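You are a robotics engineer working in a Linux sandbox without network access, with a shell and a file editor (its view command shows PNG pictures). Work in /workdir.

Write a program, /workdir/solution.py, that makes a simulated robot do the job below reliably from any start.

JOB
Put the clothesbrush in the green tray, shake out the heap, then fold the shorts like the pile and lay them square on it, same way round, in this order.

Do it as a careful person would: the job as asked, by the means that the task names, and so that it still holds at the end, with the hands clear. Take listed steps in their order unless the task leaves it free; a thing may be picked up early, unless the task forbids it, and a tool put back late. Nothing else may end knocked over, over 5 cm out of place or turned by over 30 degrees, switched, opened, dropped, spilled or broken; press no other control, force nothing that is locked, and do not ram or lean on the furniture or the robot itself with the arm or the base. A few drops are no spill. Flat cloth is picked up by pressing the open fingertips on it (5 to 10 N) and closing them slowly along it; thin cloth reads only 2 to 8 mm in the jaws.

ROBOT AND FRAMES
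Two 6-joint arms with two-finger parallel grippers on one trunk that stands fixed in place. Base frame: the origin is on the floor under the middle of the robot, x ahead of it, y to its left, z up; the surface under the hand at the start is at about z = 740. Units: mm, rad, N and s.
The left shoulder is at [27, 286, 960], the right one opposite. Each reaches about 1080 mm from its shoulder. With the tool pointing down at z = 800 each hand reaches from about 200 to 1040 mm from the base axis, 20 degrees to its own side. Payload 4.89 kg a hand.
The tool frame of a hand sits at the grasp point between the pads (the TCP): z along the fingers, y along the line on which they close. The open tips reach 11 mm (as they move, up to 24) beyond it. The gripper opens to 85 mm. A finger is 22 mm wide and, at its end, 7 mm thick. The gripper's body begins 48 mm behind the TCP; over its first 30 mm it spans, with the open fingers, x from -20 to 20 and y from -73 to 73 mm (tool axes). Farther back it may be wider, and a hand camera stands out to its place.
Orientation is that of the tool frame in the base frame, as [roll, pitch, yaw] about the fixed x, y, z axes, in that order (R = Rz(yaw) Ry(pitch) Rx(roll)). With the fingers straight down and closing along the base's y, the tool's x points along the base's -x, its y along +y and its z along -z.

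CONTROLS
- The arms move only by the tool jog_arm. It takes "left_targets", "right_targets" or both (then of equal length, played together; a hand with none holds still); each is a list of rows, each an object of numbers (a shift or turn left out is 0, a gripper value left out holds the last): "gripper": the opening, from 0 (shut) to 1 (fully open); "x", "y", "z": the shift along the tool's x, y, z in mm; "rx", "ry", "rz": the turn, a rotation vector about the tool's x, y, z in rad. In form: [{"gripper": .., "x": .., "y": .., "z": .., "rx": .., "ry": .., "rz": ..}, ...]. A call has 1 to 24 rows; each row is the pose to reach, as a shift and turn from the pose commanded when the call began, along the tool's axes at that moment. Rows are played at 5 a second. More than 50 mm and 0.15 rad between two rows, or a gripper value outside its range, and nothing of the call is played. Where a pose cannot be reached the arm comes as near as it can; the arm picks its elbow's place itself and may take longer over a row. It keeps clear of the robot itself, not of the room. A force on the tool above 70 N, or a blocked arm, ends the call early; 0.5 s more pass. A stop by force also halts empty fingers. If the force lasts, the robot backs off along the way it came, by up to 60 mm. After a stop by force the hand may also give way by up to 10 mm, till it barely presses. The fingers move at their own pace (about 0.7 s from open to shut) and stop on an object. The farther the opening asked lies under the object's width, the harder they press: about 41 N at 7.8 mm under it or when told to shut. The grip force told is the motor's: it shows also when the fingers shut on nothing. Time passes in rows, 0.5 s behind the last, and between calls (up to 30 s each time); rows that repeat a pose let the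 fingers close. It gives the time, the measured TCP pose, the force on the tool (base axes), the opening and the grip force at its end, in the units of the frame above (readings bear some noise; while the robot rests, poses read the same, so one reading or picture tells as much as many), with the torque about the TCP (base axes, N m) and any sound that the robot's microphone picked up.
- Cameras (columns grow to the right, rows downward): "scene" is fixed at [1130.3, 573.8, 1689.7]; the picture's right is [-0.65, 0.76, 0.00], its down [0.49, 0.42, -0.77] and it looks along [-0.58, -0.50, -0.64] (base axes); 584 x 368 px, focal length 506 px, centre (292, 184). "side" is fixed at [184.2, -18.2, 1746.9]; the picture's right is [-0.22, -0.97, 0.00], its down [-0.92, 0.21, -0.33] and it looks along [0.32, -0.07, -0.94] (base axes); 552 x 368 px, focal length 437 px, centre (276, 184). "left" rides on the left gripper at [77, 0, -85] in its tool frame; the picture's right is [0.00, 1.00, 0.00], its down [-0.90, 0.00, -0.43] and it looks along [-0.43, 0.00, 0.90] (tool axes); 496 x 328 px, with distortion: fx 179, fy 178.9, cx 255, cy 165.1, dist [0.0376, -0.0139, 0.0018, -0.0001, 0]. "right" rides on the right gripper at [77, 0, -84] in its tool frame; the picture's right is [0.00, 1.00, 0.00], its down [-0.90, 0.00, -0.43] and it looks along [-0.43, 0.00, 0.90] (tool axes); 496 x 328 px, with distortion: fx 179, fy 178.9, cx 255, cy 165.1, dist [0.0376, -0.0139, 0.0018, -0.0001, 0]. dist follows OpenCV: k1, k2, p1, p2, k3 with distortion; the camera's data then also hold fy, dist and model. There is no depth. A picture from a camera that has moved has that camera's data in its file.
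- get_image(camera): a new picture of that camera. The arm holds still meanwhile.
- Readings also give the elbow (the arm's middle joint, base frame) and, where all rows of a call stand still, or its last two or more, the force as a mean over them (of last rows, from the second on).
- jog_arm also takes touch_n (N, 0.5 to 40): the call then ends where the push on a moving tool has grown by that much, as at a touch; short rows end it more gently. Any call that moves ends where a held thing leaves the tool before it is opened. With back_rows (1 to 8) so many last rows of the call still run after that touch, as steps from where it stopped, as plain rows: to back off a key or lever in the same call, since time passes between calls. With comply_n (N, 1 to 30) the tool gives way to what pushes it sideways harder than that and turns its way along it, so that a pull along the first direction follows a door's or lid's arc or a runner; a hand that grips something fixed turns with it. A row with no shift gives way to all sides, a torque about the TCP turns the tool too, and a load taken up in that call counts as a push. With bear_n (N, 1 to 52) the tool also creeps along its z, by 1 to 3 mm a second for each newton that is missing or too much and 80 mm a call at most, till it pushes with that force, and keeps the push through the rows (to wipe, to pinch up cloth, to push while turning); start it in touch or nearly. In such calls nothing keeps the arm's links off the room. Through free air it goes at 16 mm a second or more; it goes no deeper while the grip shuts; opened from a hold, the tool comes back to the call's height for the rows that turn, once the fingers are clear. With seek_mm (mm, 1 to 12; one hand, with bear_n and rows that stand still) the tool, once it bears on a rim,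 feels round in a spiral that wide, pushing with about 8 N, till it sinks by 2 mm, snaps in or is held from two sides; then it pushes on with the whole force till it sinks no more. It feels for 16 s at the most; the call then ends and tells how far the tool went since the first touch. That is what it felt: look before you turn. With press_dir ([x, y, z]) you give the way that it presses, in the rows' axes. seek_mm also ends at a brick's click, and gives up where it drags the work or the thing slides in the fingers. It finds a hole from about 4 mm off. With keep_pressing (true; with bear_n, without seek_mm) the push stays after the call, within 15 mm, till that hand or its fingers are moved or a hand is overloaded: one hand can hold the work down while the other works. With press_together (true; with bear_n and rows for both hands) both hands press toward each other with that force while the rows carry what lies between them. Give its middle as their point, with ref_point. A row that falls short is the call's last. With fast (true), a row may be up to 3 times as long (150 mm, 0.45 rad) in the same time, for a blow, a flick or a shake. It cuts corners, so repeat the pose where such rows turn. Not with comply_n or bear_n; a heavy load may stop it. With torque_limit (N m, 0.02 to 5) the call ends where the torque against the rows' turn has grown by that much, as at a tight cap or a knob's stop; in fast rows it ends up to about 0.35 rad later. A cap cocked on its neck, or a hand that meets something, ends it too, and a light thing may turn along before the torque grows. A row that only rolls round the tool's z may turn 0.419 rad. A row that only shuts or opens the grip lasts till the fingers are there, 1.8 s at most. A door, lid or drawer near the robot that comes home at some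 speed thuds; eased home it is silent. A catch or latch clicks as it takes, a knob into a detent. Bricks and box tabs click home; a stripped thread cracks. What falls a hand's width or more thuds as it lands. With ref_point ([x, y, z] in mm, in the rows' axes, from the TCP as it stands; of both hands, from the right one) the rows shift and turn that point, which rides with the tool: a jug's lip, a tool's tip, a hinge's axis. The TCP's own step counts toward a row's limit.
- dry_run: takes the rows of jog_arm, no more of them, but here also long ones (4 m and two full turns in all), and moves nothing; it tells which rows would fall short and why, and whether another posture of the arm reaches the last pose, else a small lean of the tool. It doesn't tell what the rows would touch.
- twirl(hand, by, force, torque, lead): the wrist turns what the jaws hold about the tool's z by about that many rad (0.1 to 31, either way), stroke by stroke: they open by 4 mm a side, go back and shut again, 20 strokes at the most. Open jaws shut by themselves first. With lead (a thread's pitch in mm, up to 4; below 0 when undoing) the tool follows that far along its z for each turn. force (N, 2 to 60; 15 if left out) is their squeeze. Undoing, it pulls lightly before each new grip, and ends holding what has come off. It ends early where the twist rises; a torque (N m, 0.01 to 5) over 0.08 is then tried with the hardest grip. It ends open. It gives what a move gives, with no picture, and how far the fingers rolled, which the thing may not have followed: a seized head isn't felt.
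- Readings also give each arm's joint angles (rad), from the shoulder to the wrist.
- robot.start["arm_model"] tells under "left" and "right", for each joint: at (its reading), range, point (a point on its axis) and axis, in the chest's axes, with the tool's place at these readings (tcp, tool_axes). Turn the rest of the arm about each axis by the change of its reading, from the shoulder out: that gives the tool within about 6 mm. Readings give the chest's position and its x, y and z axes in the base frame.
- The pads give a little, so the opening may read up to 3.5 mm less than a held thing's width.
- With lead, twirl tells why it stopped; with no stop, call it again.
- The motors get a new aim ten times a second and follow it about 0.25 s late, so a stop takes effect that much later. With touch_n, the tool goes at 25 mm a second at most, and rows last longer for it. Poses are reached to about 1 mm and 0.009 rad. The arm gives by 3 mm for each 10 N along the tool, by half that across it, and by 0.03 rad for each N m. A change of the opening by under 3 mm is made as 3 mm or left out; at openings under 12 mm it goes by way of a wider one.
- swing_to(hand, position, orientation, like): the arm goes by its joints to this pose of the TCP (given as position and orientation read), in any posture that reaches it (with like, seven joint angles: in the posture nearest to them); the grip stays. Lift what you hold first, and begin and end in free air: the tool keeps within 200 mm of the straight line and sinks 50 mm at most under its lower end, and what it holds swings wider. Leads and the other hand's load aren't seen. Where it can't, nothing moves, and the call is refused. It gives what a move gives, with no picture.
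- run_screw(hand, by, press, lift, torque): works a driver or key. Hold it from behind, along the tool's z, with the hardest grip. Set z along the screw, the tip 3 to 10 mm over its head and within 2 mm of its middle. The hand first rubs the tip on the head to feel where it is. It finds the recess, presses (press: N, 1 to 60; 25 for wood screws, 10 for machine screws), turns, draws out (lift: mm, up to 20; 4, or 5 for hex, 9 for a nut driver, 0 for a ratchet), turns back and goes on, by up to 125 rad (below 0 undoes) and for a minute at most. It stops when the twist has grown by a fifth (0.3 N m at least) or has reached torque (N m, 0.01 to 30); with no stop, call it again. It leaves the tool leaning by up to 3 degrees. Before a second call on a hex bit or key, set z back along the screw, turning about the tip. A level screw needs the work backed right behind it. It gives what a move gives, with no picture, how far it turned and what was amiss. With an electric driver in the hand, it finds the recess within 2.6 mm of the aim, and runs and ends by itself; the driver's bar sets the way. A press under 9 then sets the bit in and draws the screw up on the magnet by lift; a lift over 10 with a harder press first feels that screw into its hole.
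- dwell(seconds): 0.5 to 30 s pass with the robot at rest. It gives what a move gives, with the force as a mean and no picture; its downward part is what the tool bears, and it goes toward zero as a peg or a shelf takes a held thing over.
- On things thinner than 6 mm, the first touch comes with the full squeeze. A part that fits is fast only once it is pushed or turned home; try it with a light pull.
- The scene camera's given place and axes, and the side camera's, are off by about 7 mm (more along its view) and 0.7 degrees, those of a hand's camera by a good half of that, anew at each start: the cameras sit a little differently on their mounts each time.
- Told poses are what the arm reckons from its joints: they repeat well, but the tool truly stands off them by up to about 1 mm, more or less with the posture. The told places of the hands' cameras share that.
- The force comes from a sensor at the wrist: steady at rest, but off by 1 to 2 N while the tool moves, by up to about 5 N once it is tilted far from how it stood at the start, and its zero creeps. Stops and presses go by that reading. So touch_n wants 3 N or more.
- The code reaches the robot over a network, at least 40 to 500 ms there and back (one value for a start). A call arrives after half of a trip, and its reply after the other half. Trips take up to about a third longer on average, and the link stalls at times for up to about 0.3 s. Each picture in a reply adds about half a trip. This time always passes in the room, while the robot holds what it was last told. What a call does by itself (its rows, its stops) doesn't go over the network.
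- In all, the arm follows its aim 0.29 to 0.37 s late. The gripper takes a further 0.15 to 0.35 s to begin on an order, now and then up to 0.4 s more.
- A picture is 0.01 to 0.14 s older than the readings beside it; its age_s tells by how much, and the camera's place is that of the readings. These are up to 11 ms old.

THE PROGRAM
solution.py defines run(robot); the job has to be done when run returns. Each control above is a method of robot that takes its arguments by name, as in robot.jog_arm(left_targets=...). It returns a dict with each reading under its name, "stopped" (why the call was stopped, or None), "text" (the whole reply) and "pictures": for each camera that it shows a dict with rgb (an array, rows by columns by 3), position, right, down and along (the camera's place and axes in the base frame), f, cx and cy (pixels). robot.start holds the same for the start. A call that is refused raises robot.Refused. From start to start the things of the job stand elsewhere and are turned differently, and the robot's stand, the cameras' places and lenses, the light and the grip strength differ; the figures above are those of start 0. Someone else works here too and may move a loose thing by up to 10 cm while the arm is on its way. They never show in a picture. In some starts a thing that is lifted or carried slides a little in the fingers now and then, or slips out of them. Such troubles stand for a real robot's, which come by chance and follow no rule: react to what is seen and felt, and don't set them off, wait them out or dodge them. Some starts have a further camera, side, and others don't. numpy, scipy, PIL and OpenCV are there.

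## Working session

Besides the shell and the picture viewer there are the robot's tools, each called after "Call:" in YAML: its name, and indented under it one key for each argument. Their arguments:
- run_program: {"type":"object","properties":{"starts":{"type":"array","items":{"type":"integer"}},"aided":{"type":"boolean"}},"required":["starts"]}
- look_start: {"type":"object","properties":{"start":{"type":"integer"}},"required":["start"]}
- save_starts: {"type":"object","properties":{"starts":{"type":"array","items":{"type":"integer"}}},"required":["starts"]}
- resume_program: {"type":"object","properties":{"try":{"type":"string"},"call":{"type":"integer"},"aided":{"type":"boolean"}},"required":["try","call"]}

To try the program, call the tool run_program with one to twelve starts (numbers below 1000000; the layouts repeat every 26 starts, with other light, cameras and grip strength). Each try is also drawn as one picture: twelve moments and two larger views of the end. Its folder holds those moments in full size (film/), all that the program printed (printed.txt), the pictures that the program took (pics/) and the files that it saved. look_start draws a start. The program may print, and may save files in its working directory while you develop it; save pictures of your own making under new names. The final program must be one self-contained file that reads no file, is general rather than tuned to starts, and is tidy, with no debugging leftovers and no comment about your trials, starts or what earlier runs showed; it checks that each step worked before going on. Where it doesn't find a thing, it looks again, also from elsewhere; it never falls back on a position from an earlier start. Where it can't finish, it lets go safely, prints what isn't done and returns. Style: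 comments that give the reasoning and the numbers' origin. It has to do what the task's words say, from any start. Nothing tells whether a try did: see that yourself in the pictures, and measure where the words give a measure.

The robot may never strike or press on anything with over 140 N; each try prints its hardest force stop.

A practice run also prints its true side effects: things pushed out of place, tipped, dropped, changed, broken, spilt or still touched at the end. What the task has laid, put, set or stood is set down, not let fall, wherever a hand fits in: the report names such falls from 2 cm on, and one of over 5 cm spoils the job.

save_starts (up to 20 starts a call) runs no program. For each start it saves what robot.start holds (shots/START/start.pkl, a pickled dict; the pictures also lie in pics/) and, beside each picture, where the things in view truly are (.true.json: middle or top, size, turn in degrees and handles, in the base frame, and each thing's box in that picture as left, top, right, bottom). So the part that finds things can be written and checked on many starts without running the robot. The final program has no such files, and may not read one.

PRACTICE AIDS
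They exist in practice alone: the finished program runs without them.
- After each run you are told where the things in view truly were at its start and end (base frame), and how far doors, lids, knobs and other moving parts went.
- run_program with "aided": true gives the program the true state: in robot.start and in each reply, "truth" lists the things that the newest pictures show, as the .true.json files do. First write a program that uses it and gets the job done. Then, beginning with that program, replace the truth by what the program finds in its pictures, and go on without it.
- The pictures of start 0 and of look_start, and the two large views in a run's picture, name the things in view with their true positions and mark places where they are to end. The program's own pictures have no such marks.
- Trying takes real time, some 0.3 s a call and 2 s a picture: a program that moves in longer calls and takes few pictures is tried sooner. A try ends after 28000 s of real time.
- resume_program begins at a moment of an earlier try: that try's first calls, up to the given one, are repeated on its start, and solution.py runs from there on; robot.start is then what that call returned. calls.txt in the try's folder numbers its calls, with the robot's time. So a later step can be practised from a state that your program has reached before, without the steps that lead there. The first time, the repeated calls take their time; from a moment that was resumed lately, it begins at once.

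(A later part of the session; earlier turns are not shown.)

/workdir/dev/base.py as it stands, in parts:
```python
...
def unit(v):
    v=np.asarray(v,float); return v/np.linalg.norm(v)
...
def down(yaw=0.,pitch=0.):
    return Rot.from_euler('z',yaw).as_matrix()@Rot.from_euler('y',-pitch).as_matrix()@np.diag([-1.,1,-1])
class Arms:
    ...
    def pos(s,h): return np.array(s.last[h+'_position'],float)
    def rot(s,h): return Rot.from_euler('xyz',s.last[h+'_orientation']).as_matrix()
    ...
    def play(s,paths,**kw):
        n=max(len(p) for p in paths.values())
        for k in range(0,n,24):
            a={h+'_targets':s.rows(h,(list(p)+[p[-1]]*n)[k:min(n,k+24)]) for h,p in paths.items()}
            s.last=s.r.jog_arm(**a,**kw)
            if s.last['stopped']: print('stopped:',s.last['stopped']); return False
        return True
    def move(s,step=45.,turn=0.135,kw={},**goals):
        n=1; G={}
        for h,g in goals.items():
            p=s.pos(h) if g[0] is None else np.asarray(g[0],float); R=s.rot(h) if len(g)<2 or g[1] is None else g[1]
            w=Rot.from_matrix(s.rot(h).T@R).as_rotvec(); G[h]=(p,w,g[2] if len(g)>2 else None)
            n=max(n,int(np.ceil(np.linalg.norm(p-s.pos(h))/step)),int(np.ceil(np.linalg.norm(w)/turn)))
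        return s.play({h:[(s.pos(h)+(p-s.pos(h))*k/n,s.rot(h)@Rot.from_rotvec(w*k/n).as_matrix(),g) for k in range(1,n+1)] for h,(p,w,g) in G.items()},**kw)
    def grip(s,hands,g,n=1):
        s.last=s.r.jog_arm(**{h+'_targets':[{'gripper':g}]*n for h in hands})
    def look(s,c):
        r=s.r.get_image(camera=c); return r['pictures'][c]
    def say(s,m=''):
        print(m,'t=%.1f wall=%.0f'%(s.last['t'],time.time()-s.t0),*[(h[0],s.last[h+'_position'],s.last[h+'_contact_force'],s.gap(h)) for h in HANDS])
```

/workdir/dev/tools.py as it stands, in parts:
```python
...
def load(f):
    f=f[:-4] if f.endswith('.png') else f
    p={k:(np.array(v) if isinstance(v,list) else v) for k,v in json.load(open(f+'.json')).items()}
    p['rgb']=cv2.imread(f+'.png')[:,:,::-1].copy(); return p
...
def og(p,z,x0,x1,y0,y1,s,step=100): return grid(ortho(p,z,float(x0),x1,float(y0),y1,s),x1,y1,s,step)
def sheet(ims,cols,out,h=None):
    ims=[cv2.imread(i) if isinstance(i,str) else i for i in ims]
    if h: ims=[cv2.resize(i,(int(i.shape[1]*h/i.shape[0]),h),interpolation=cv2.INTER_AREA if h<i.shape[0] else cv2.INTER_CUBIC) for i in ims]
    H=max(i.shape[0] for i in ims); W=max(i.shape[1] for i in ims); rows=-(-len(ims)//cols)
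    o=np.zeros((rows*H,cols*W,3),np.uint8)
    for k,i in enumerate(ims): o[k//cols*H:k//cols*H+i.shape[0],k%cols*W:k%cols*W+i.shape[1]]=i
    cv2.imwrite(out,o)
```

```bash
cd /workdir; cat > dev/e2.py <<'E'
BASE={'left':np.array([60,420.]),'right':np.array([60,-420.])}
SG={'left':1,'right':-1}
def other(h): return 'left' if h=='right' else 'right'
def radial(h,p,tilt,roll=0.,dyaw=0.):
    d=np.asarray(p)[:2]-BASE[h]
    return down(np.arctan2(d[1],d[0])+dyaw,np.radians(tilt))@Rot.from_euler('z',np.radians(roll)).as_matrix()
def cloth(A):
    r=A.r.get_image(camera='scene')
    for c in ('side','left','right',None):
        for t in r['truth'] if isinstance(r['truth'],list) else r['truth']['things']:
            if 'own_corners' in t: print(t['own_corners'],t['neck'],t['lies_open']); return t
        r=A.r.get_image(camera=c)
def glide(A,**goals):
    # goals: (p, tilt, roll); interpolates tilt and roll
    paths={};n=1
    for h,(p,t,r) in goals.items():
        t0,r0=A.tr.get(h,(0,0)); n=max(n,int(np.ceil(np.linalg.norm(np.array(p)-A.pos(h))/45)),int(np.ceil(np.hypot(t-t0,r-r0)/6.5)))
    for h,(p,t,r) in goals.items():
        t0,r0=A.tr.get(h,(0,0)); p0=A.pos(h); p=np.array(p,float)
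        paths[h]=[(p0+(p-p0)*u,radial(h,p0+(p-p0)*u,t0+(t-t0)*u,r0+(r-r0)*u)) for u in np.arange(1,n+1)/n]
        A.tr[h]=(t,r)
    # rows may not turn by more than .15
    for h in paths:
        out=[];Rp=A.rot(h)
        for p,R in paths[h]:
            w=Rot.from_matrix(Rp.T@R).as_rotvec(); a=np.linalg.norm(w)
            Rp=Rp@Rot.from_rotvec(w*min(1,.14/max(a,1e-9))).as_matrix(); out.append((p,Rp))
        paths[h]=out
    A.play(paths)
    for l in A.last['text'].split('\n'):
        if 'reach' in l or 'short' in l: print(l)
def run(robot):
    A=Arms(robot); A.tr={}
    c=np.array(cloth(A)['centre'])
    p=[c[0],c[1],900]
    A.move(left=(p,radial('left',p,0)),right=([450,-400,1100],radial('right',[450,-400],0)))
    A.move(left=([c[0],c[1],785],None)); A.grip(['left'],0)
    A.say('grip')
    glide(A,left=([c[0],c[1],1150],20,0))
    S=np.array([720,0,1520.])
    glide(A,left=(S,90,0),right=([450,-220,1100],80,165))
    h='left'
    for k in range(3):
        o=other(h)
        A.look(o)
        t=cloth(A); P=np.array(t['own_corners']); i=P[:,2].argmin(); g=P[i]+[0,0,15]
        print('lowest',i,g)
        d=unit(np.r_[g[:2]-BASE[o],0])
        glide(A,**{o:(g-d*130,80,165)})
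        A.look(o)
        glide(A,**{o:(g+d*10,80,165)})
        A.grip([o],0); A.say('took')
        dist=np.linalg.norm(A.pos(h)-A.pos(o))
        glide(A,**{o:([700,SG[o]*dist*.25,1150],80,100),h:([700,SG[h]*dist*.25,1500],90,0)})
        glide(A,**{o:([700,SG[o]*dist*.45,1350],80,0),h:([700,SG[h]*dist*.45,1350],80,0)})
        cloth(A); A.look('side'); A.say('both')
        if k==2: break
        glide(A,**{o:([720,SG[o]*50,1600],90,0),h:([650,SG[h]*300,1300],70,0)})
        A.grip([h],1)
        glide(A,**{o:([720,0,1640],90,0),h:([450,SG[h]*220,1150],80,165)})
        h=o
    A.say('end')
E
cat dev/base.py dev/e2.py > solution.py
```

```text
(no output)
```

Call:
run_program:
  starts: [0,1,5,6]
  aided: true

```text
start 0: the program ran to its end; ended at 95 s after 45 calls; force stops 0; side effects: work shorts is still touched; picture: runs/004_start0/film.png
truly, at the start (base frame, mm): clothesbrush middle [715.0, -83.0, 757.0], turned 73.0 degrees; brush tray top [411.0, -414.0, 744.0], turned 93.0 degrees; blue work shorts middle [562.0, 197.0, 773.0], its own corners (two of the hem, then the upper outer ends) [[514.0, 176.0, 742.0], [627.0, 167.0, 741.0], [616.0, 162.0, 769.0], [571.0, 134.0, 742.0]], the middle of its top edge [655.0, 209.0, 788.0], 21% lying open; folded blue shorts middle [481.0, -135.0, 773.0], turned 90.0 degrees; folded blue shorts middle [490.0, -133.0, 757.0], turned 88.0 degrees; plywood board middle [478.0, -140.0, 744.0], turned 89.0 degrees; green tray middle [411.0, -414.0, 751.0], turned 93.0 degrees
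truly, at the end (base frame, mm): clothesbrush middle [715.0, -83.0, 757.0], turned 73.0 degrees; brush tray top [411.0, -414.0, 744.0], turned 93.0 degrees; blue work shorts middle [711.0, 1.0, 1138.0], its own corners (two of the hem, then the upper outer ends) [[716.0, 299.0, 1368.0], [717.0, -299.0, 1364.0], [741.0, -159.0, 911.0], [663.0, 165.0, 923.0]], the middle of its top edge [678.0, -9.0, 921.0], 19% lying open
[[514.0, 176.0, 742.0], [627.0, 167.0, 741.0], [616.0, 162.0, 769.0], [571.0, 134.0, 742.0]] [655.0, 209.0, 788.0] 0.21
grip t=7.4 wall=26 ('l', [561.7, 196.9, 786.7], [0.4, 0.0, 4.7], 8.0) ('r', [450.1, -399.4, 1099.3], [0.5, -0.1, 0.0], 85.1)
[[778.0, -82.0, 1132.0], [810.0, -21.0, 1082.0], [731.0, -63.0, 1524.0], [696.0, -88.0, 1426.0]] [759.0, -39.0, 1581.0] 0.1
lowest 1 [ 810.  -21. 1097.]
took t=28.4 wall=117 ('l', [720.1, -0.0, 1520.1], [2.1, -1.5, -3.4], 6.7) ('r', [819.1, -16.3, 1098.1], [2.7, -4.3, -0.1], 2.4)
[[707.0, -163.0, 1330.0], [714.0, -189.0, 1355.0], [708.0, 139.0, 1366.0], [654.0, 79.0, 1317.0]] [750.0, 164.0, 1414.0] 0.31
both t=35.4 wall=154 ('l', [700.2, 195.3, 1350.4], [1.4, -2.6, -2.3], 6.7) ('r', [699.2, -194.2, 1349.5], [2.5, -3.2, -1.6], 2.4)
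[[664.0, 46.0, 932.0], [733.0, 9.0, 1649.0], [674.0, 42.0, 1165.0], [768.0, -40.0, 962.0]] [816.0, 62.0, 1078.0] 0.11
lowest 0 [664.  46. 947.]
took t=58.1 wall=241 ('l', [672.6, 40.6, 946.8], [1.5, -1.7, -0.6], 2.4) ('r', [720.1, 0.4, 1640.0], [2.8, -4.5, -2.4], 2.4)
[[717.0, 301.0, 1369.0], [714.0, -309.0, 1356.0], [724.0, -118.0, 915.0], [698.0, 178.0, 913.0]] [659.0, 13.0, 926.0] 0.19
both t=65.2 wall=273 ('l', [700.5, 313.0, 1350.2], [1.8, -4.1, -1.3], 2.4) ('r', [698.7, -312.4, 1350.8], [1.9, -3.2, -1.0], 2.4)
[[727.0, -15.0, 1662.0], [698.0, -101.0, 939.0], [709.0, 59.0, 983.0], [713.0, -41.0, 1182.0]] [662.0, 20.0, 1107.0] 0.11
lowest 1 [ 698. -101.  954.]
took t=86.8 wall=341 ('l', [719.7, 0.2, 1640.7], [2.3, -2.8, -3.2], 2.4) ('r', [706.3, -97.0, 954.0], [2.3, -4.7, -0.3], 2.4)
[[716.0, 299.0, 1368.0], [716.0, -299.0, 1364.0], [738.0, -160.0, 911.0], [670.0, 164.0, 923.0]] [678.0, -7.0, 920.0] 0.19
both t=93.9 wall=367 ('l', [700.0, 311.8, 1349.4], [1.8, -4.3, -1.8], 2.4) ('r', [699.5, -311.8, 1349.6], [1.7, -3.0, -1.7], 2.4)
end t=93.9 wall=367 ('l', [700.0, 311.8, 1349.4], [1.8, -4.3, -1.8], 2.4) ('r', [699.5, -311.8, 1349.6], [1.7, -3.0, -1.7], 2.4)

start 1: the program ran to its end; ended at 85 s after 45 calls; force stops 0; side effects: work shorts is still touched; picture: runs/004_start1/film.png
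truly, at the start (base frame, mm): clothesbrush middle [710.0, 10.0, 757.0], turned 92.0 degrees; brush tray top [436.0, -320.0, 744.0], turned 92.0 degrees; blue work shorts middle [574.0, 322.0, 773.0], its own corners (two of the hem, then the upper outer ends) [[622.0, 344.0, 742.0], [509.0, 352.0, 741.0], [520.0, 358.0, 769.0], [566.0, 385.0, 742.0]], the middle of its top edge [481.0, 311.0, 788.0], 21% lying open; folded blue shorts middle [496.0, -60.0, 773.0], turned 90.0 degrees; folded blue shorts middle [504.0, -60.0, 757.0], turned 87.0 degrees; plywood board middle [492.0, -66.0, 744.0], turned 88.0 degrees; green tray middle [436.0, -320.0, 751.0], turned 92.0 degrees
truly, at the end (base frame, mm): clothesbrush middle [710.0, 10.0, 757.0], turned 92.0 degrees; brush tray top [436.0, -320.0, 744.0], turned 92.0 degrees; blue work shorts middle [705.0, 33.0, 1158.0], its own corners (two of the hem, then the upper outer ends) [[707.0, -262.0, 1368.0], [691.0, 275.0, 1357.0], [743.0, 230.0, 962.0], [682.0, -122.0, 927.0]], the middle of its top edge [709.0, 54.0, 935.0], 17% lying open
[[622.0, 344.0, 742.0], [509.0, 352.0, 741.0], [520.0, 358.0, 769.0], [566.0, 385.0, 742.0]] [481.0, 311.0, 788.0] 0.21
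grip t=6.9 wall=30 ('l', [574.2, 322.5, 787.6], [-0.5, 0.8, 6.3], 10.1) ('r', [450.0, -399.7, 1100.1], [-0.2, -0.6, -0.7], 85.1)
[[844.0, 1.0, 1176.0], [790.0, -24.0, 1262.0], [723.0, -3.0, 1453.0], [749.0, 59.0, 1388.0]] [710.0, -28.0, 1425.0] 0.11
lowest 0 [8.440e+02 1.000e+00 1.191e+03]
took t=26.5 wall=119 ('l', [719.5, 0.2, 1520.5], [-0.9, 0.5, -5.4], 8.0) ('r', [853.0, 5.4, 1190.7], [-3.1, 3.8, -1.2], 2.9)
[[737.0, -154.0, 1354.0], [673.0, -71.0, 1274.0], [700.0, 157.0, 1280.0], [725.0, 178.0, 1183.0]] [679.0, 130.0, 1259.0] 0.2
both t=33.1 wall=160 ('l', [701.1, 160.5, 1351.6], [-0.3, -0.9, -3.7], 8.0) ('r', [701.6, -160.0, 1348.8], [-2.8, 6.3, -1.3], 2.9)
[[747.0, 17.0, 1630.0], [749.0, 58.0, 904.0], [782.0, -41.0, 937.0], [661.0, 49.0, 1149.0]] [679.0, -94.0, 1061.0] 0.11
lowest 1 [749.  58. 919.]
took t=54.0 wall=239 ('l', [758.0, 53.5, 919.6], [-0.4, 0.8, -1.6], 2.9) ('r', [719.5, -0.1, 1639.7], [-3.2, 5.3, -3.7], 2.5)
[[731.0, -320.0, 1338.0], [691.0, 327.0, 1356.0], [719.0, 209.0, 976.0], [706.0, -43.0, 963.0]] [781.0, 95.0, 990.0] 0.2
both t=60.6 wall=267 ('l', [699.4, 325.0, 1349.4], [-0.7, -1.3, -3.6], 2.9) ('r', [699.3, -325.6, 1350.9], [-3.0, 6.8, -1.7], 2.5)
[[781.0, -104.0, 1031.0], [712.0, 6.0, 1644.0], [785.0, -12.0, 1257.0], [666.0, -35.0, 1079.0]] [641.0, 12.0, 1189.0] 0.11
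lowest 0 [ 781. -104. 1046.]
took t=78.2 wall=335 ('l', [719.7, 0.5, 1640.1], [-0.7, 0.0, -5.1], 2.9) ('r', [790.1, -100.3, 1046.9], [-3.8, 4.2, -1.0], 2.5)
[[707.0, -262.0, 1368.0], [691.0, 275.0, 1357.0], [737.0, 235.0, 961.0], [685.0, -122.0, 927.0]] [714.0, 54.0, 935.0] 0.17
both t=85.0 wall=365 ('l', [700.6, 272.1, 1350.8], [-0.9, 0.1, -4.2], 2.9) ('r', [700.2, -272.9, 1350.0], [-3.0, 4.9, -1.8], 2.5)
end t=85.0 wall=365 ('l', [700.6, 272.1, 1350.8], [-0.9, 0.1, -4.2], 2.9) ('r', [700.2, -272.9, 1350.0], [-3.0, 4.9, -1.8], 2.5)

start 5: the program ran to its end; ended at 87 s after 45 calls; force stops 0; side effects: none; picture: runs/004_start5/film.png
truly, at the start (base frame, mm): clothesbrush middle [812.0, -51.0, 757.0], turned 104.0 degrees; brush tray top [593.0, -349.0, 744.0], turned 85.0 degrees; blue work shorts middle [659.0, 211.0, 773.0], its own corners (two of the hem, then the upper outer ends) [[650.0, 158.0, 741.0], [767.0, 163.0, 741.0], [781.0, 272.0, 743.0], [632.0, 299.0, 743.0]], the middle of its top edge [737.0, 227.0, 741.0], 18% lying open; green tray middle [593.0, -349.0, 751.0], turned 85.0 degrees; folded blue shorts middle [589.0, -93.0, 773.0], turned 94.0 degrees; folded blue shorts middle [596.0, -93.0, 757.0], turned 91.0 degrees; plywood board middle [585.0, -99.0, 744.0], turned 93.0 degrees
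truly, at the end (base frame, mm): clothesbrush middle [812.0, -51.0, 757.0], turned 104.0 degrees; brush tray top [593.0, -349.0, 744.0], turned 85.0 degrees; blue work shorts middle [734.0, 361.0, 707.0], its own corners (two of the hem, then the upper outer ends) [[547.0, 165.0, 751.0], [752.0, 416.0, 390.0], [792.0, 415.0, 702.0], [728.0, 340.0, 742.0]], the middle of its top edge [799.0, 275.0, 745.0], 21% lying open
 t=6.6 wall=27 ('l', [660.9, 212.4, 789.2], [2.0, 2.3, 8.5], 19.6) ('r', [450.0, -400.1, 1100.5], [0.2, 0.2, 0.0], 85.2)
[[759.0, -35.0, 1213.0], [848.0, -44.0, 1487.0], [839.0, 1.0, 1454.0], [809.0, -93.0, 1418.0]] [809.0, -79.0, 1535.0] 0.1
lowest 0 [ 759.  -35. 1228.]
took t=27.4 wall=151 ('l', [720.4, -0.1, 1520.2], [-0.2, 1.7, -5.5], 17.2) ('r', [768.6, -29.8, 1227.1], [-2.1, -0.3, 0.9], 4.0)
[[704.0, -131.0, 1347.0], [821.0, 124.0, 1294.0], [792.0, 168.0, 1266.0], [801.0, 50.0, 1234.0]] [810.0, 86.0, 1343.0] 0.2
both t=34.3 wall=198 ('l', [701.0, 134.2, 1349.6], [-0.8, 1.5, -4.5], 13.6) ('r', [699.2, -133.9, 1349.3], [-1.5, 0.1, 0.3], 3.6)
stopped: stopped in row 6 (right hand): the held thing left the tool; the commanded pose is now the measured one
[[547.0, 165.0, 751.0], [752.0, 416.0, 390.0], [792.0, 415.0, 702.0], [728.0, 340.0, 742.0]] [799.0, 275.0, 745.0] 0.21
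lowest 1 [752. 416. 405.]
left hand out of reach, approached as far as the arm can: row 3 (row 3: the arm would meet the robot's body; short by 36.0 mm and 0.017 rad)
left hand out of reach, approached as far as the arm can: row 4 (row 4: joint 4 at its end (1 is at the shoulder); short by 44.0 mm and 0.035 rad)
took t=51.6 wall=249 ('l', [523.8, 273.6, 945.7], [-0.7, 1.7, -2.6], 0.0) ('r', [720.1, -0.0, 1640.5], [-1.8, -0.3, 0.6], 0.0)
[[547.0, 165.0, 751.0], [752.0, 416.0, 390.0], [792.0, 415.0, 702.0], [728.0, 340.0, 742.0]] [799.0, 275.0, 745.0] 0.21
both t=58.5 wall=256 ('l', [700.5, 348.3, 1350.5], [-0.8, 1.5, -3.6], 0.0) ('r', [699.0, -347.3, 1350.5], [-1.4, -1.0, 1.0], 0.0)
[[547.0, 165.0, 751.0], [752.0, 416.0, 390.0], [792.0, 415.0, 702.0], [728.0, 340.0, 742.0]] [799.0, 275.0, 745.0] 0.21
lowest 1 [752. 416. 405.]
stopped: stopped in row 10 (right hand): the arm was blocked (forearm on something outside); the commanded pose is now the measured one
stopped: stopped in row 3 (right hand): the arm was blocked (forearm on something outside); the commanded pose is now the measured one
took t=79.5 wall=274 ('l', [719.5, -0.2, 1639.7], [-0.2, 1.6, -2.9], 0.0) ('r', [539.6, -1.0, 864.8], [-1.7, -0.7, 0.6], 0.0)
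[[547.0, 165.0, 751.0], [752.0, 416.0, 390.0], [792.0, 415.0, 702.0], [728.0, 340.0, 742.0]] [799.0, 275.0, 745.0] 0.21
both t=86.3 wall=281 ('l', [698.9, 358.4, 1350.1], [-1.0, 1.7, -3.0], 0.0) ('r', [698.0, -357.9, 1349.9], [-1.4, -1.0, 1.1], 0.0)
end t=86.3 wall=281 ('l', [698.9, 358.4, 1350.1], [-1.0, 1.7, -3.0], 0.0) ('r', [698.0, -357.9, 1349.9], [-1.4, -1.0, 1.1], 0.0)

start 6: the program ran to its end; ended at 76 s after 45 calls; force stops 0; side effects: work shorts is still touched; picture: runs/004_start6/film.png
truly, at the start (base frame, mm): clothesbrush middle [814.0, -39.0, 757.0], turned 83.0 degrees; brush tray top [543.0, -305.0, 744.0], turned 78.0 degrees; blue work shorts middle [677.0, 309.0, 773.0], its own corners (two of the hem, then the upper outer ends) [[686.0, 361.0, 741.0], [570.0, 356.0, 741.0], [555.0, 248.0, 743.0], [704.0, 221.0, 743.0]], the middle of its top edge [599.0, 292.0, 741.0], 18% lying open; green tray middle [543.0, -305.0, 751.0], turned 78.0 degrees; folded blue shorts middle [597.0, -6.0, 773.0], turned 97.0 degrees; folded blue shorts middle [603.0, -8.0, 757.0], turned 94.0 degrees; plywood board middle [593.0, -11.0, 744.0], turned 96.0 degrees
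truly, at the end (base frame, mm): clothesbrush middle [814.0, -39.0, 757.0], turned 83.0 degrees; brush tray top [543.0, -305.0, 744.0], turned 78.0 degrees; blue work shorts middle [728.0, -418.0, 1165.0], its own corners (two of the hem, then the upper outer ends) [[730.0, -344.0, 946.0], [641.0, -426.0, 1036.0], [763.0, -515.0, 1134.0], [794.0, -450.0, 1035.0]], the middle of its top edge [729.0, -462.0, 1089.0], 13% lying open
4) ('r', [449.9, -399.5, 1099.5], [-0.3, -0.3, -0.2], 85.1)
[[862.0, -24.0, 1332.0], [722.0, -26.0, 1333.0], [780.0, -91.0, 1406.0], [809.0, -60.0, 1451.0]] [783.0, -43.0, 1443.0] 0.1
lowest 0 [ 862.  -24. 1347.]
took t=23.0 wall=133 ('l', [720.2, -0.1, 1520.2], [2.6, 1.8, -3.7], 16.0) ('r', [870.7, -19.3, 1347.8], [1.0, -3.3, 1.6], 3.2)
[[716.0, -93.0, 1347.0], [642.0, 4.0, 1212.0], [754.0, 0.0, 1245.0], [823.0, 14.0, 1224.0]] [743.0, 50.0, 1259.0] 0.14
both t=29.5 wall=173 ('l', [700.6, 103.5, 1351.5], [2.3, 0.6, -2.3], 15.2) ('r', [699.8, -101.4, 1348.1], [1.9, -2.1, 1.2], 3.2)
stopped: stopped in row 6 (right hand): the held thing left the tool; the commanded pose is now the measured one
[[475.0, 271.0, 741.0], [537.0, 324.0, 758.0], [416.0, 198.0, 741.0], [587.0, 223.0, 741.0]] [495.0, 159.0, 744.0] 0.18
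lowest 0 [475. 271. 756.]
left hand out of reach, approached as far as the arm can: row 1 (row 1: the arm would meet the robot's body; short by 11.0 mm and 0.0 rad)
left hand out of reach, approached as far as the arm can: row 1 (row 1: the arm would meet the robot's body; short by 40.0 mm and 0.017 rad)
took t=44.8 wall=242 ('l', [442.1, 227.6, 1119.7], [2.9, 1.4, -0.9], 0.0) ('r', [720.3, 0.3, 1640.5], [2.0, -3.1, 2.3], 0.0)
[[475.0, 271.0, 741.0], [537.0, 324.0, 758.0], [416.0, 198.0, 741.0], [587.0, 223.0, 741.0]] [495.0, 159.0, 744.0] 0.18
both t=51.5 wall=248 ('l', [699.0, 284.4, 1350.0], [2.9, 0.4, -2.0], 0.0) ('r', [698.7, -284.5, 1350.5], [1.5, -2.4, 1.5], 0.0)
[[475.0, 271.0, 741.0], [537.0, 324.0, 758.0], [416.0, 198.0, 741.0], [587.0, 223.0, 741.0]] [495.0, 159.0, 744.0] 0.18
lowest 0 [475. 271. 756.]
stopped: stopped in row 13 (right hand): the arm was blocked; the commanded pose is now the measured one
stopped: stopped in row 2 (right hand): the arm was blocked (forearm on something outside); the commanded pose is now the measured one
took t=70.4 wall=275 ('l', [719.3, 0.4, 1640.3], [2.9, 2.3, -1.0], 0.0) ('r', [409.9, 112.7, 802.3], [2.0, -3.9, 2.2], 1.9)
stopped: stopped in row 3 (right hand): the arm was blocked; the commanded pose is now the measured one
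[[738.0, -362.0, 943.0], [654.0, -442.0, 1034.0], [773.0, -522.0, 1140.0], [808.0, -462.0, 1040.0]] [738.0, -475.0, 1092.0] 0.12
both t=75.6 wall=306 ('l', [699.3, 405.6, 1351.0], [3.4, 0.0, -2.3], 0.0) ('r', [695.2, -406.1, 1351.5], [1.6, -2.2, -1.3], 1.6)
end t=75.6 wall=306 ('l', [699.3, 405.6, 1351.0], [3.4, 0.0, -2.3], 0.0) ('r', [695.2, -406.1, 1351.5], [1.6, -2.2, -1.3], 1.6)
```

View /workdir/runs/004_start0/film.png

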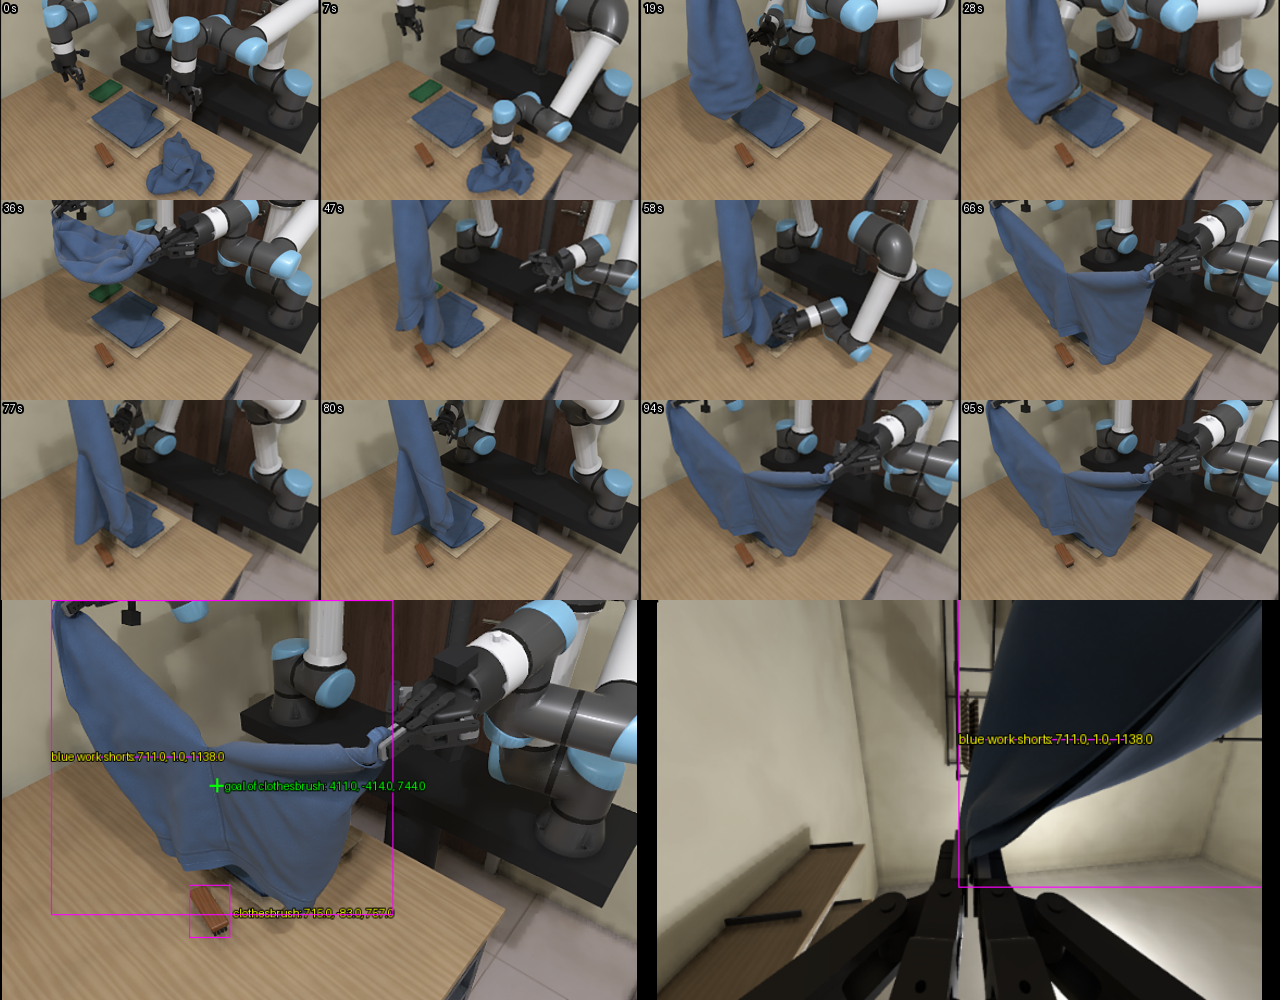

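```bash
cd /workdir/dev; python3 -c "
from tools import *
f=[x for s in (0,1,5) for x in sorted(glob.glob(f'../runs/004_start{s}/pics/*.png')) if ('left' in x or 'right' in x) and '000_' not in x]
print([x[-22:] for x in f])
sheet(f[:6]+f[6:12:2]+f[12:15],4,'../v/a.png')
"
```

```text
['rt0/pics/010_right.png', 'rt0/pics/013_right.png', 'art0/pics/028_left.png', 'art0/pics/031_left.png', 'rt0/pics/046_right.png', 'rt0/pics/049_right.png', 'rt1/pics/010_right.png', 'rt1/pics/013_right.png', 'art1/pics/027_left.png', 'art1/pics/030_left.png', 'rt1/pics/044_right.png', 'rt1/pics/047_right.png', 'rt5/pics/010_right.png', 'rt5/pics/013_right.png', 'art5/pics/027_left.png', 'art5/pics/030_left.png', 'rt5/pics/045_right.png', 'rt5/pics/048_right.png']
```

View /workdir/v/a.png

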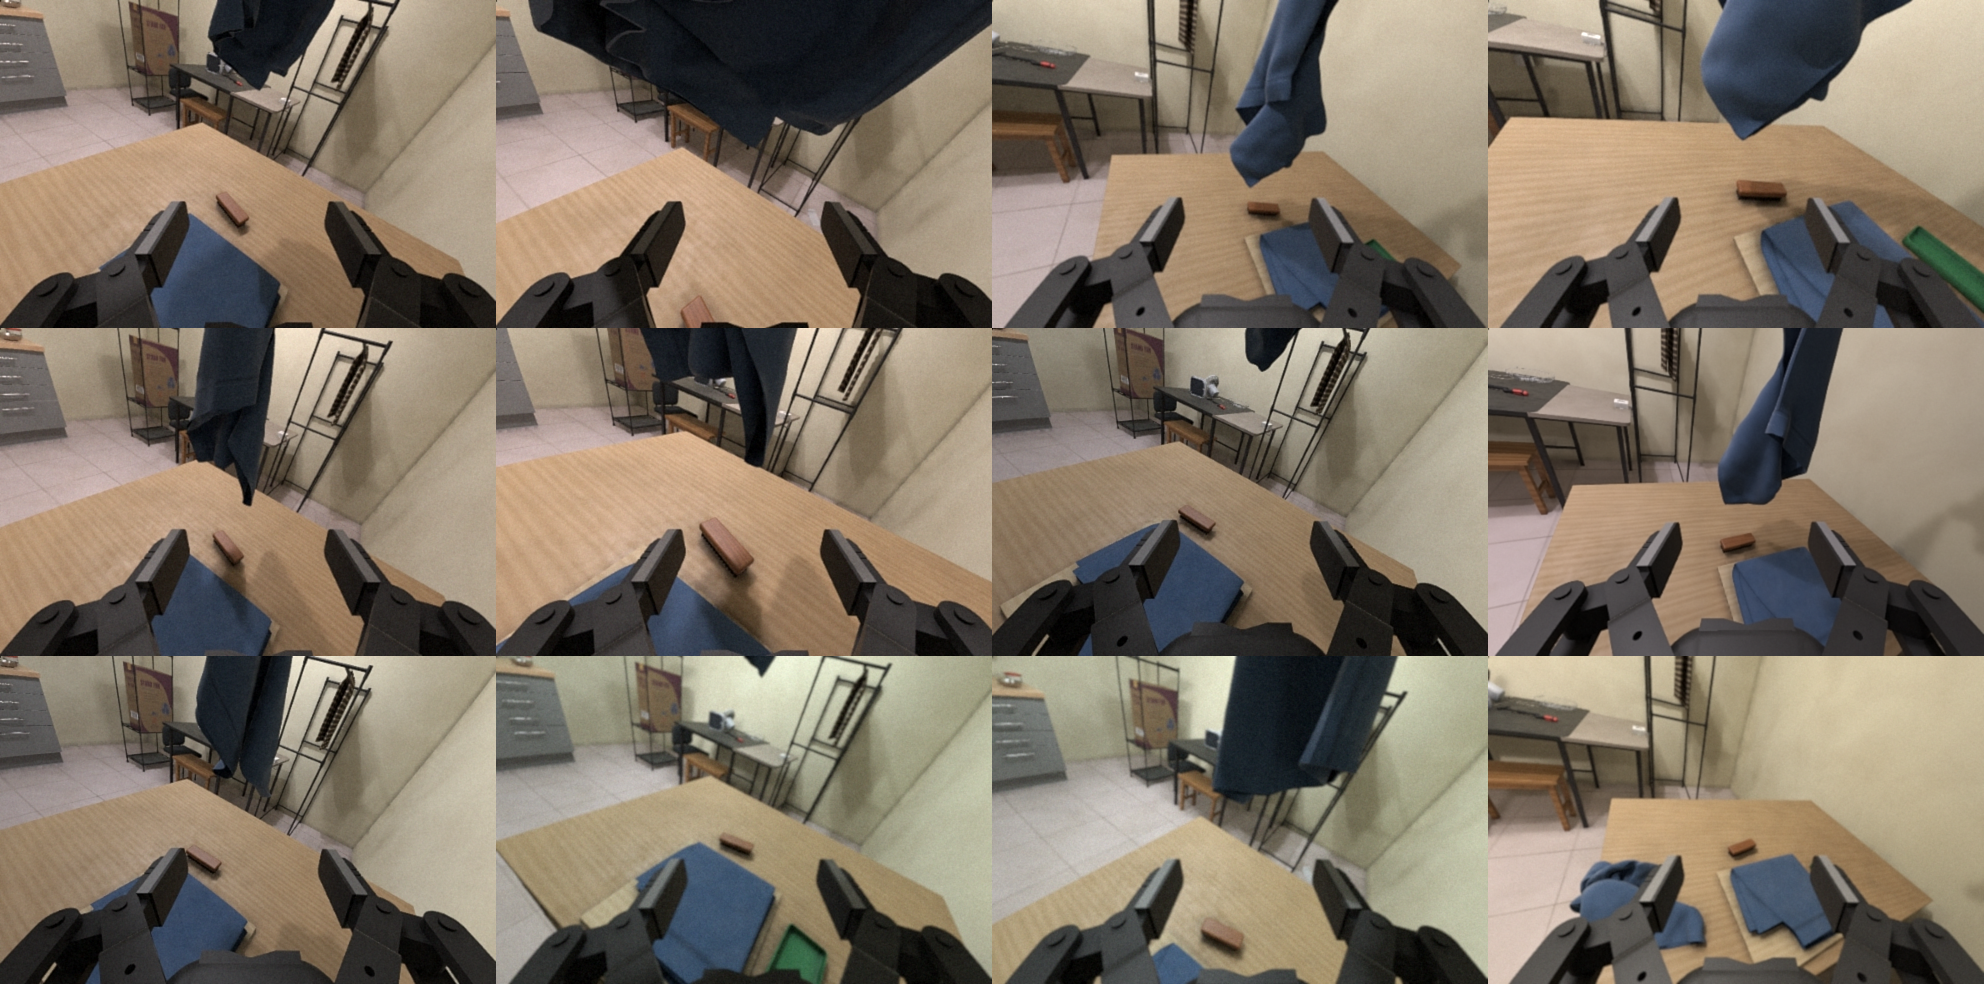

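```bash
cd /workdir
cat > dev/base.py <<'E'
import numpy as np, cv2, time
from scipy.spatial.transform import Rotation as Rot
HANDS=('left','right')
SIDE={'left':1,'right':-1}
BASE={'left':np.array([60,420.]),'right':np.array([60,-420.])}
DOWN=np.array([0,0,-1.])
LOG=open('log.txt','w')
def log(*a):
    print(*[np.round(x,1).tolist() if isinstance(x,np.ndarray) else round(x,2) if isinstance(x,float) else x for x in a],file=LOG,flush=True)
def other(h): return 'left' if h=='right' else 'right'
def unit(v):
    v=np.asarray(v,float); return v/np.linalg.norm(v)
def rotz(a): return Rot.from_euler('z',a).as_matrix()
def heading(h,p):
    d=np.asarray(p)[:2]-BASE[h]
    return np.arctan2(d[1],d[0])+SIDE[h]*np.arcsin(127/max(np.linalg.norm(d),200))
def lean(yaw,tilt):
    t=np.radians(tilt); return tilt*np.array([np.cos(yaw),np.sin(yaw)])
def tool(h,p,ln,roll):
    w=np.radians([ln[1],-ln[0],0])
    return Rot.from_rotvec(w).as_matrix()@rotz(heading(h,p)+np.radians(roll))@np.diag([-1.,1,-1])
def split(h,p,R):
    z=R[:,2]; ln=lean(np.arctan2(z[1],z[0]),np.degrees(np.arccos(np.clip(-z[2],-1,1))))
    M=tool(h,p,ln,0).T@R
    return ln,-np.degrees(np.arctan2(M[1,0],M[0,0]))
def P(h,p,tilt=0.,roll=0.,yaw=None,x=None):
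    """pose vector: position, lean(2), roll. x: heading (rad) of the tool's x before leaning"""
    if x is not None: roll=(np.degrees(x-np.pi-heading(h,p))+180)%360-180
    return np.r_[p,lean(heading(h,p) if yaw is None else yaw,tilt),roll].astype(float)
class Arms:
    def __init__(s,robot):
        s.r=robot; s.last=robot.start; s.t0=time.time()
    def pos(s,h): return np.array(s.last[h+'_position'],float)
    def rot(s,h): return Rot.from_euler('xyz',s.last[h+'_orientation']).as_matrix()
    def pose(s,h):
        ln,roll=split(h,s.pos(h),s.rot(h)); return np.r_[s.pos(h),ln,roll]
    def at(s,h,p):
        "present orientation, new place"
        ln,roll=split(h,p,s.rot(h)); return np.r_[p,ln,roll]
    def by(s,h,d): return s.at(h,s.pos(h)+d)
    def gap(s,h): return s.last[h+'_finger_gap']
    def force(s,h): return np.array(s.last[h+'_contact_force'],float)
    def rows(s,h,poses):
        p0,R0=s.pos(h),s.rot(h); out=[]
        for q in poses:
            d=R0.T@(q[:3]-p0); w=Rot.from_matrix(R0.T@tool(h,q[:3],q[3:5],q[5])).as_rotvec()
            out.append(dict(zip(('x','y','z','rx','ry','rz'),map(float,(*d,*w)))))
        return out
    def go(s,step=45.,turn=.13,grip=None,kw={},**ways):
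        ways={h:[s.pose(h)]+([w] if isinstance(w,np.ndarray) else list(w)) for h,w in ways.items()}
        m=max(len(w) for w in ways.values()); ways={h:w+[w[-1]]*(m-len(w)) for h,w in ways.items()}
        path={h:[] for h in ways}
        for k in range(1,m):
            n=1
            for h,w in ways.items():
                a,b=w[k-1],w[k]; U=np.linspace(0,1,9)
                Rs=Rot.from_matrix([tool(h,q[:3],q[3:5],q[5]) for q in a+(b-a)*U[:,None]])
                n=max(n,np.linalg.norm(b[:3]-a[:3])/step,8*(Rs[:-1].inv()*Rs[1:]).magnitude().max()/turn)
            n=int(np.ceil(n))
            for h,w in ways.items(): path[h]+=[w[k-1]+(w[k]-w[k-1])*i/n for i in range(1,n+1)]
        n=len(next(iter(path.values()))); size=-(-n//-(-n//24))
        for k in range(0,n,size):
            a={h+'_targets':s.rows(h,p[k:k+size]) for h,p in path.items()}
            for h,g in (grip or {}).items(): a[h+'_targets'][0]['gripper']=g
            s.last=s.r.jog_arm(**a,**kw)
            for l in s.last['text'].split('\n'):
                if 'out of reach' in l: log(l[:200])
            if s.last['stopped']: log('stopped:',s.last['stopped']); return False
        return True
    def grip(s,hands,g,n=1):
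        s.last=s.r.jog_arm(**{h+'_targets':[{'gripper':g}]*n for h in hands})
    def look(s,c):
        r=s.r.get_image(camera=c); s.truth=r.get('truth'); return r['pictures'][c]
    def say(s,m=''):
        log(m,'t=%.1f wall=%.0f'%(s.last['t'],time.time()-s.t0),*[(h[0],s.last[h+'_position'],s.last[h+'_contact_force'],s.gap(h)) for h in HANDS])
    def cloth(s,cams=('side','scene')):
        for c in cams:
            s.look(c)
            for t in s.truth if isinstance(s.truth,list) else s.truth['things']:
                if 'own_corners' in t: log(t['own_corners'],t['neck'],t['lies_open']); return t
E
cat > dev/e3.py <<'E'
def run(robot):
    A=Arms(robot); yc=70; W=305
    def both(x,z,tilt,w=W,roll=0,dz=0): return dict(left=P('left',[x,yc+w,z],tilt,roll),right=P('right',[x,yc-w,z+dz],tilt,-roll))
    def seq(L): return {h:[l[h] for l in L] for h in HANDS}
    A.go(**both(750,1330,60))
    A.go(step=140,turn=.4,kw=dict(fast=True),**seq([both(750,1330+d,60) for d in (0,90,90,-30,-30,90,90,-30,-30,0)]))
    A.cloth(['scene'])
    A.go(**both(900,1260,60))
    A.go(step=35,**seq([both(880,1190,55),both(700,1050,40,roll=30),both(480,880,20,roll=70,dz=20),both(340,770,0,roll=100,dz=40)]))
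    A.say('laid'); A.cloth(['scene'])
    A.grip(HANDS,.6)
    A.go(left=A.by('left',[0,0,120]),right=A.by('right',[0,0,120]))
    A.go(left=P('left',[500,150,1300],-15),right=P('right',[400,-500,1100]),grip={'left':1,'right':1})
    A.look('left'); A.cloth()
E
cat dev/base.py dev/e3.py > solution.py
```

```text
(no output)
```

Call:
resume_program:
  try: "runs/004_start0"
  call: 45
  aided: true

```text
start 0: the program ran to its end; ended at 120 s after 11 calls; force stops 0; side effects: none; picture: runs/005_start0/film.png
truly, at the start (base frame, mm): clothesbrush middle [715.0, -83.0, 757.0], turned 73.0 degrees; brush tray top [411.0, -414.0, 744.0], turned 93.0 degrees; blue work shorts middle [562.0, 197.0, 773.0], its own corners (two of the hem, then the upper outer ends) [[514.0, 176.0, 742.0], [627.0, 167.0, 741.0], [616.0, 162.0, 769.0], [571.0, 134.0, 742.0]], the middle of its top edge [655.0, 209.0, 788.0], 21% lying open; folded blue shorts middle [481.0, -135.0, 773.0], turned 90.0 degrees; folded blue shorts middle [490.0, -133.0, 757.0], turned 88.0 degrees; plywood board middle [478.0, -140.0, 744.0], turned 89.0 degrees; green tray middle [411.0, -414.0, 751.0], turned 93.0 degrees
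truly, at the end (base frame, mm): clothesbrush middle [714.0, -83.0, 757.0], turned 73.0 degrees; brush tray top [411.0, -414.0, 744.0], turned 93.0 degrees; blue work shorts middle [536.0, 77.0, 763.0], its own corners (two of the hem, then the upper outer ends) [[387.0, 396.0, 763.0], [318.0, -245.0, 789.0], [772.0, -79.0, 778.0], [738.0, 269.0, 754.0]], the middle of its top edge [755.0, 83.0, 742.0], 73% lying open; green tray middle [411.0, -414.0, 751.0], turned 93.0 degrees
```

```bash
cd /workdir/dev; cat > show.py <<'E'
import sys
from tools import *
# usage: show.py run [cams] ; ortho of hand/side pics, plain scene pics
d='../runs/'+sys.argv[1]
cams=sys.argv[2].split(',') if len(sys.argv)>2 else ['left','right','side','scene']
ims=[]
for f in sorted(glob.glob(d+'/pics/*.png')):
    c=f[:-4].split('_')[-1]
    if c not in cams or '/000_' in f: continue
    p=load(f)
    im=cv2.resize(p['rgb'][:,:,::-1],(750,480),interpolation=cv2.INTER_CUBIC) if c=='scene' else og(p,750,260,1100,-450,600,1.5)
    cv2.putText(im,os.path.basename(f),(5,im.shape[0]-8),0,.5,(0,0,255),1); ims.append(im)
sheet(ims[-int(sys.argv[3]):] if len(sys.argv)>3 else ims,2 if len(ims)<=4 else 3,'../v/a.png')
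E
cat ../runs/005_start0/log.txt; python3 show.py 005_start0 left,scene
```

```text
[[775.0, 368.0, 1341.0], [773.0, -224.0, 1337.0], [773.0, -88.0, 877.0], [709.0, 242.0, 898.0]] [728.0, 72.0, 888.0] 0.18
laid t=108.0 wall=125 ('l', [340.3, 374.2, 771.1], [2.0, -1.6, 3.9], 2.4) ('r', [340.0, -239.0, 811.0], [2.0, 0.1, 2.3], 2.4)
[[337.0, 399.0, 756.0], [342.0, -266.0, 797.0], [772.0, -79.0, 777.0], [738.0, 269.0, 754.0]] [755.0, 83.0, 742.0] 0.71
[[387.0, 396.0, 763.0], [318.0, -245.0, 789.0], [772.0, -79.0, 778.0], [738.0, 269.0, 754.0]] [755.0, 83.0, 742.0] 0.73
```

View /workdir/v/a.png

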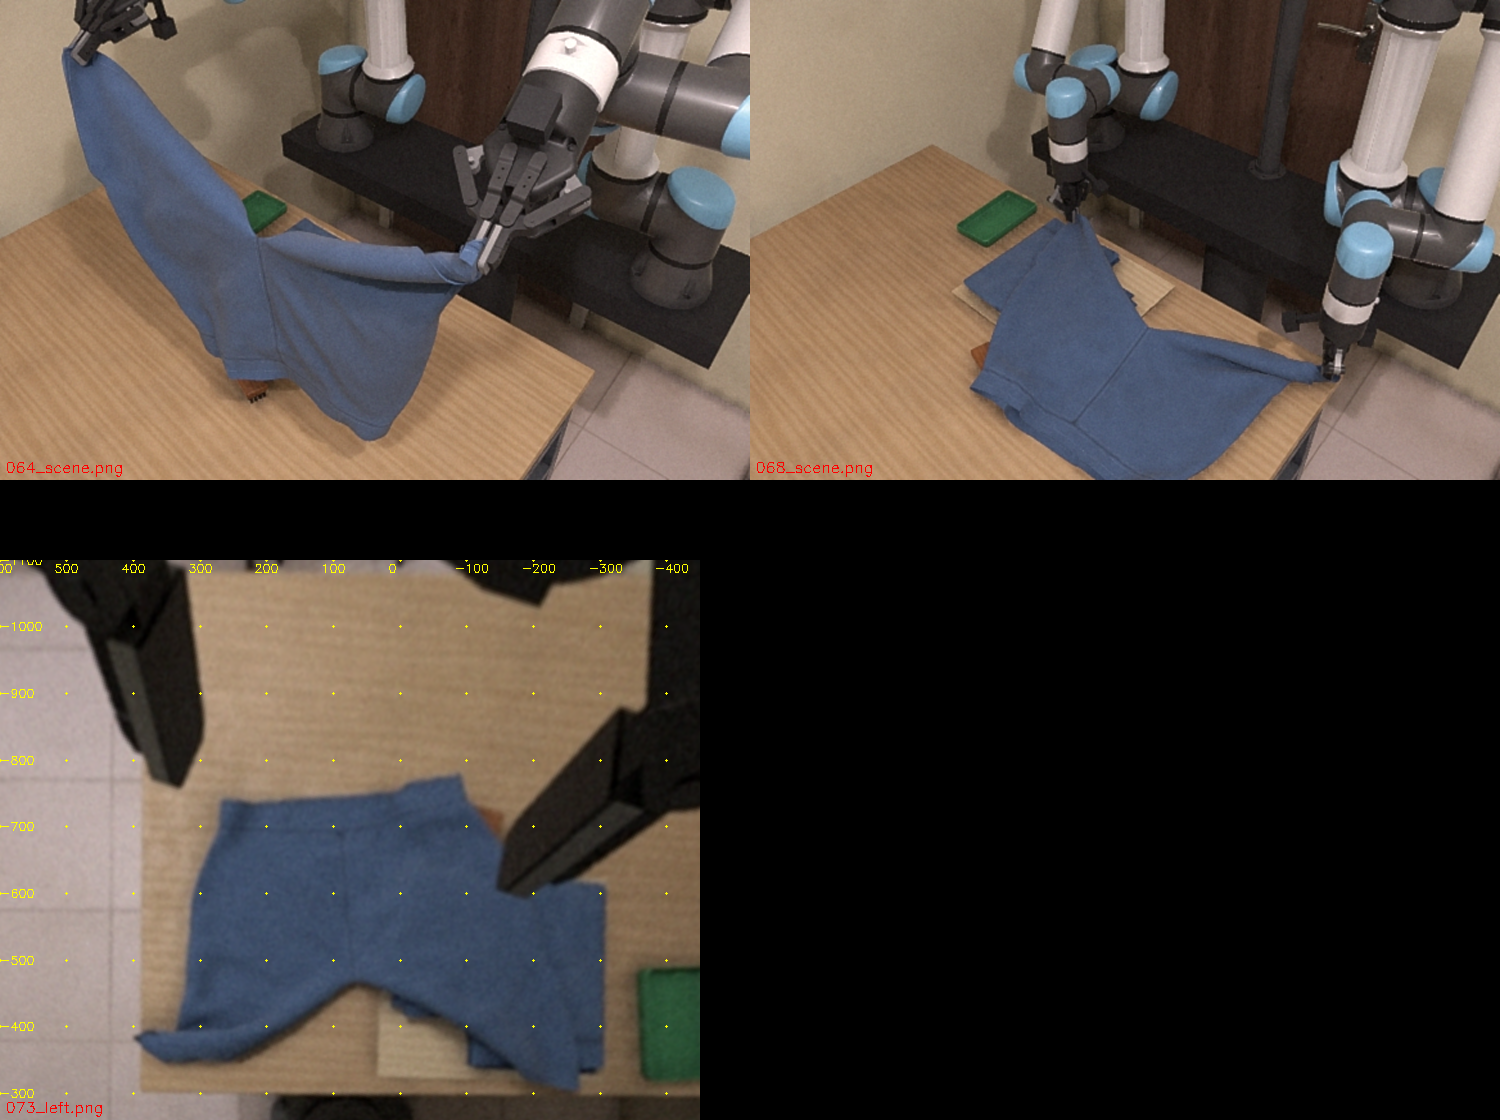

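```bash
cd /workdir; tail -3 runs/005_start0/calls.txt; cat > dev/e4.py <<'E'
def pinch(A,hands,opening=.7,force=7):
    for h in hands:
        A.go(**{h:A.by(h,[0,0,-60])},kw=dict(touch_n=4))
    A.say('touch')
    A.last=A.r.jog_arm(**{h+'_targets':[{'gripper':float(g)} for g in np.r_[opening,np.linspace(opening,0,10),0,0]] for h in hands},bear_n=force)
    A.say('pinched')
def run(robot):
    A=Arms(robot); yc=70
    t=A.cloth(['side']); C=np.array(t['own_corners'])[2:]; C=C[np.argsort(-C[:,1])]
    e=unit(np.r_[(C[0]-C[1])[:2],0]); n=np.array([e[1],-e[0],0]); a=np.arctan2(e[1],e[0])
    G={'left':C[0]-22*e-15*n,'right':C[1]+22*e-15*n}
    A.go(left=P('left',G['left']+[0,0,150],x=a+np.pi),right=P('right',G['right']+[0,0,150],x=a),grip={'left':.7,'right':.7})
    A.go(left=A.by('left',[0,0,-115]),right=A.by('right',[0,0,-115]))
    pinch(A,HANDS)
    W=np.linalg.norm((G['left']-G['right'])[:2])/2; log(W)
    def both(x,z,tilt,w=168): return dict(left=P('left',[x,yc+w,z],tilt,x=-np.pi/2,yaw=0),right=P('right',[x,yc-w,z],tilt,x=np.pi/2,yaw=0))
    def seq(L): return {h:[l[h] for l in L] for h in HANDS}
    A.go(**seq([both(700,900,0),both(650,1350,45)]))
    A.say('up');A.cloth(['scene'])
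    A.go(step=140,turn=.4,kw=dict(fast=True),**seq([both(650+e,1350+d,45) for e,d in ((0,0),(100,30),(100,30),(-30,-20),(-30,-20),(100,30),(100,30),(-30,-20),(-30,-20),(0,0))]))
    A.cloth(['scene'])
    A.go(**both(900,1270,50))
    A.go(step=35,**seq([both(880,1190,45),both(700,1020,30),both(500,870,10),both(380,800,0)]))
    A.say('laid'); A.cloth(['scene'])
    A.grip(HANDS,.6)
    A.go(left=A.by('left',[0,0,120]),right=A.by('right',[0,0,120]))
    A.go(left=P('left',[600,150,1300],-15),right=P('right',[400,-500,1100]),grip={'left':1,'right':1})
    A.look('left'); A.cloth()
E
cat dev/base.py dev/e4.py > solution.py
```

```text
54 118.3 s jog_arm
55 118.6 s get_image
56 119.2 s get_image
```

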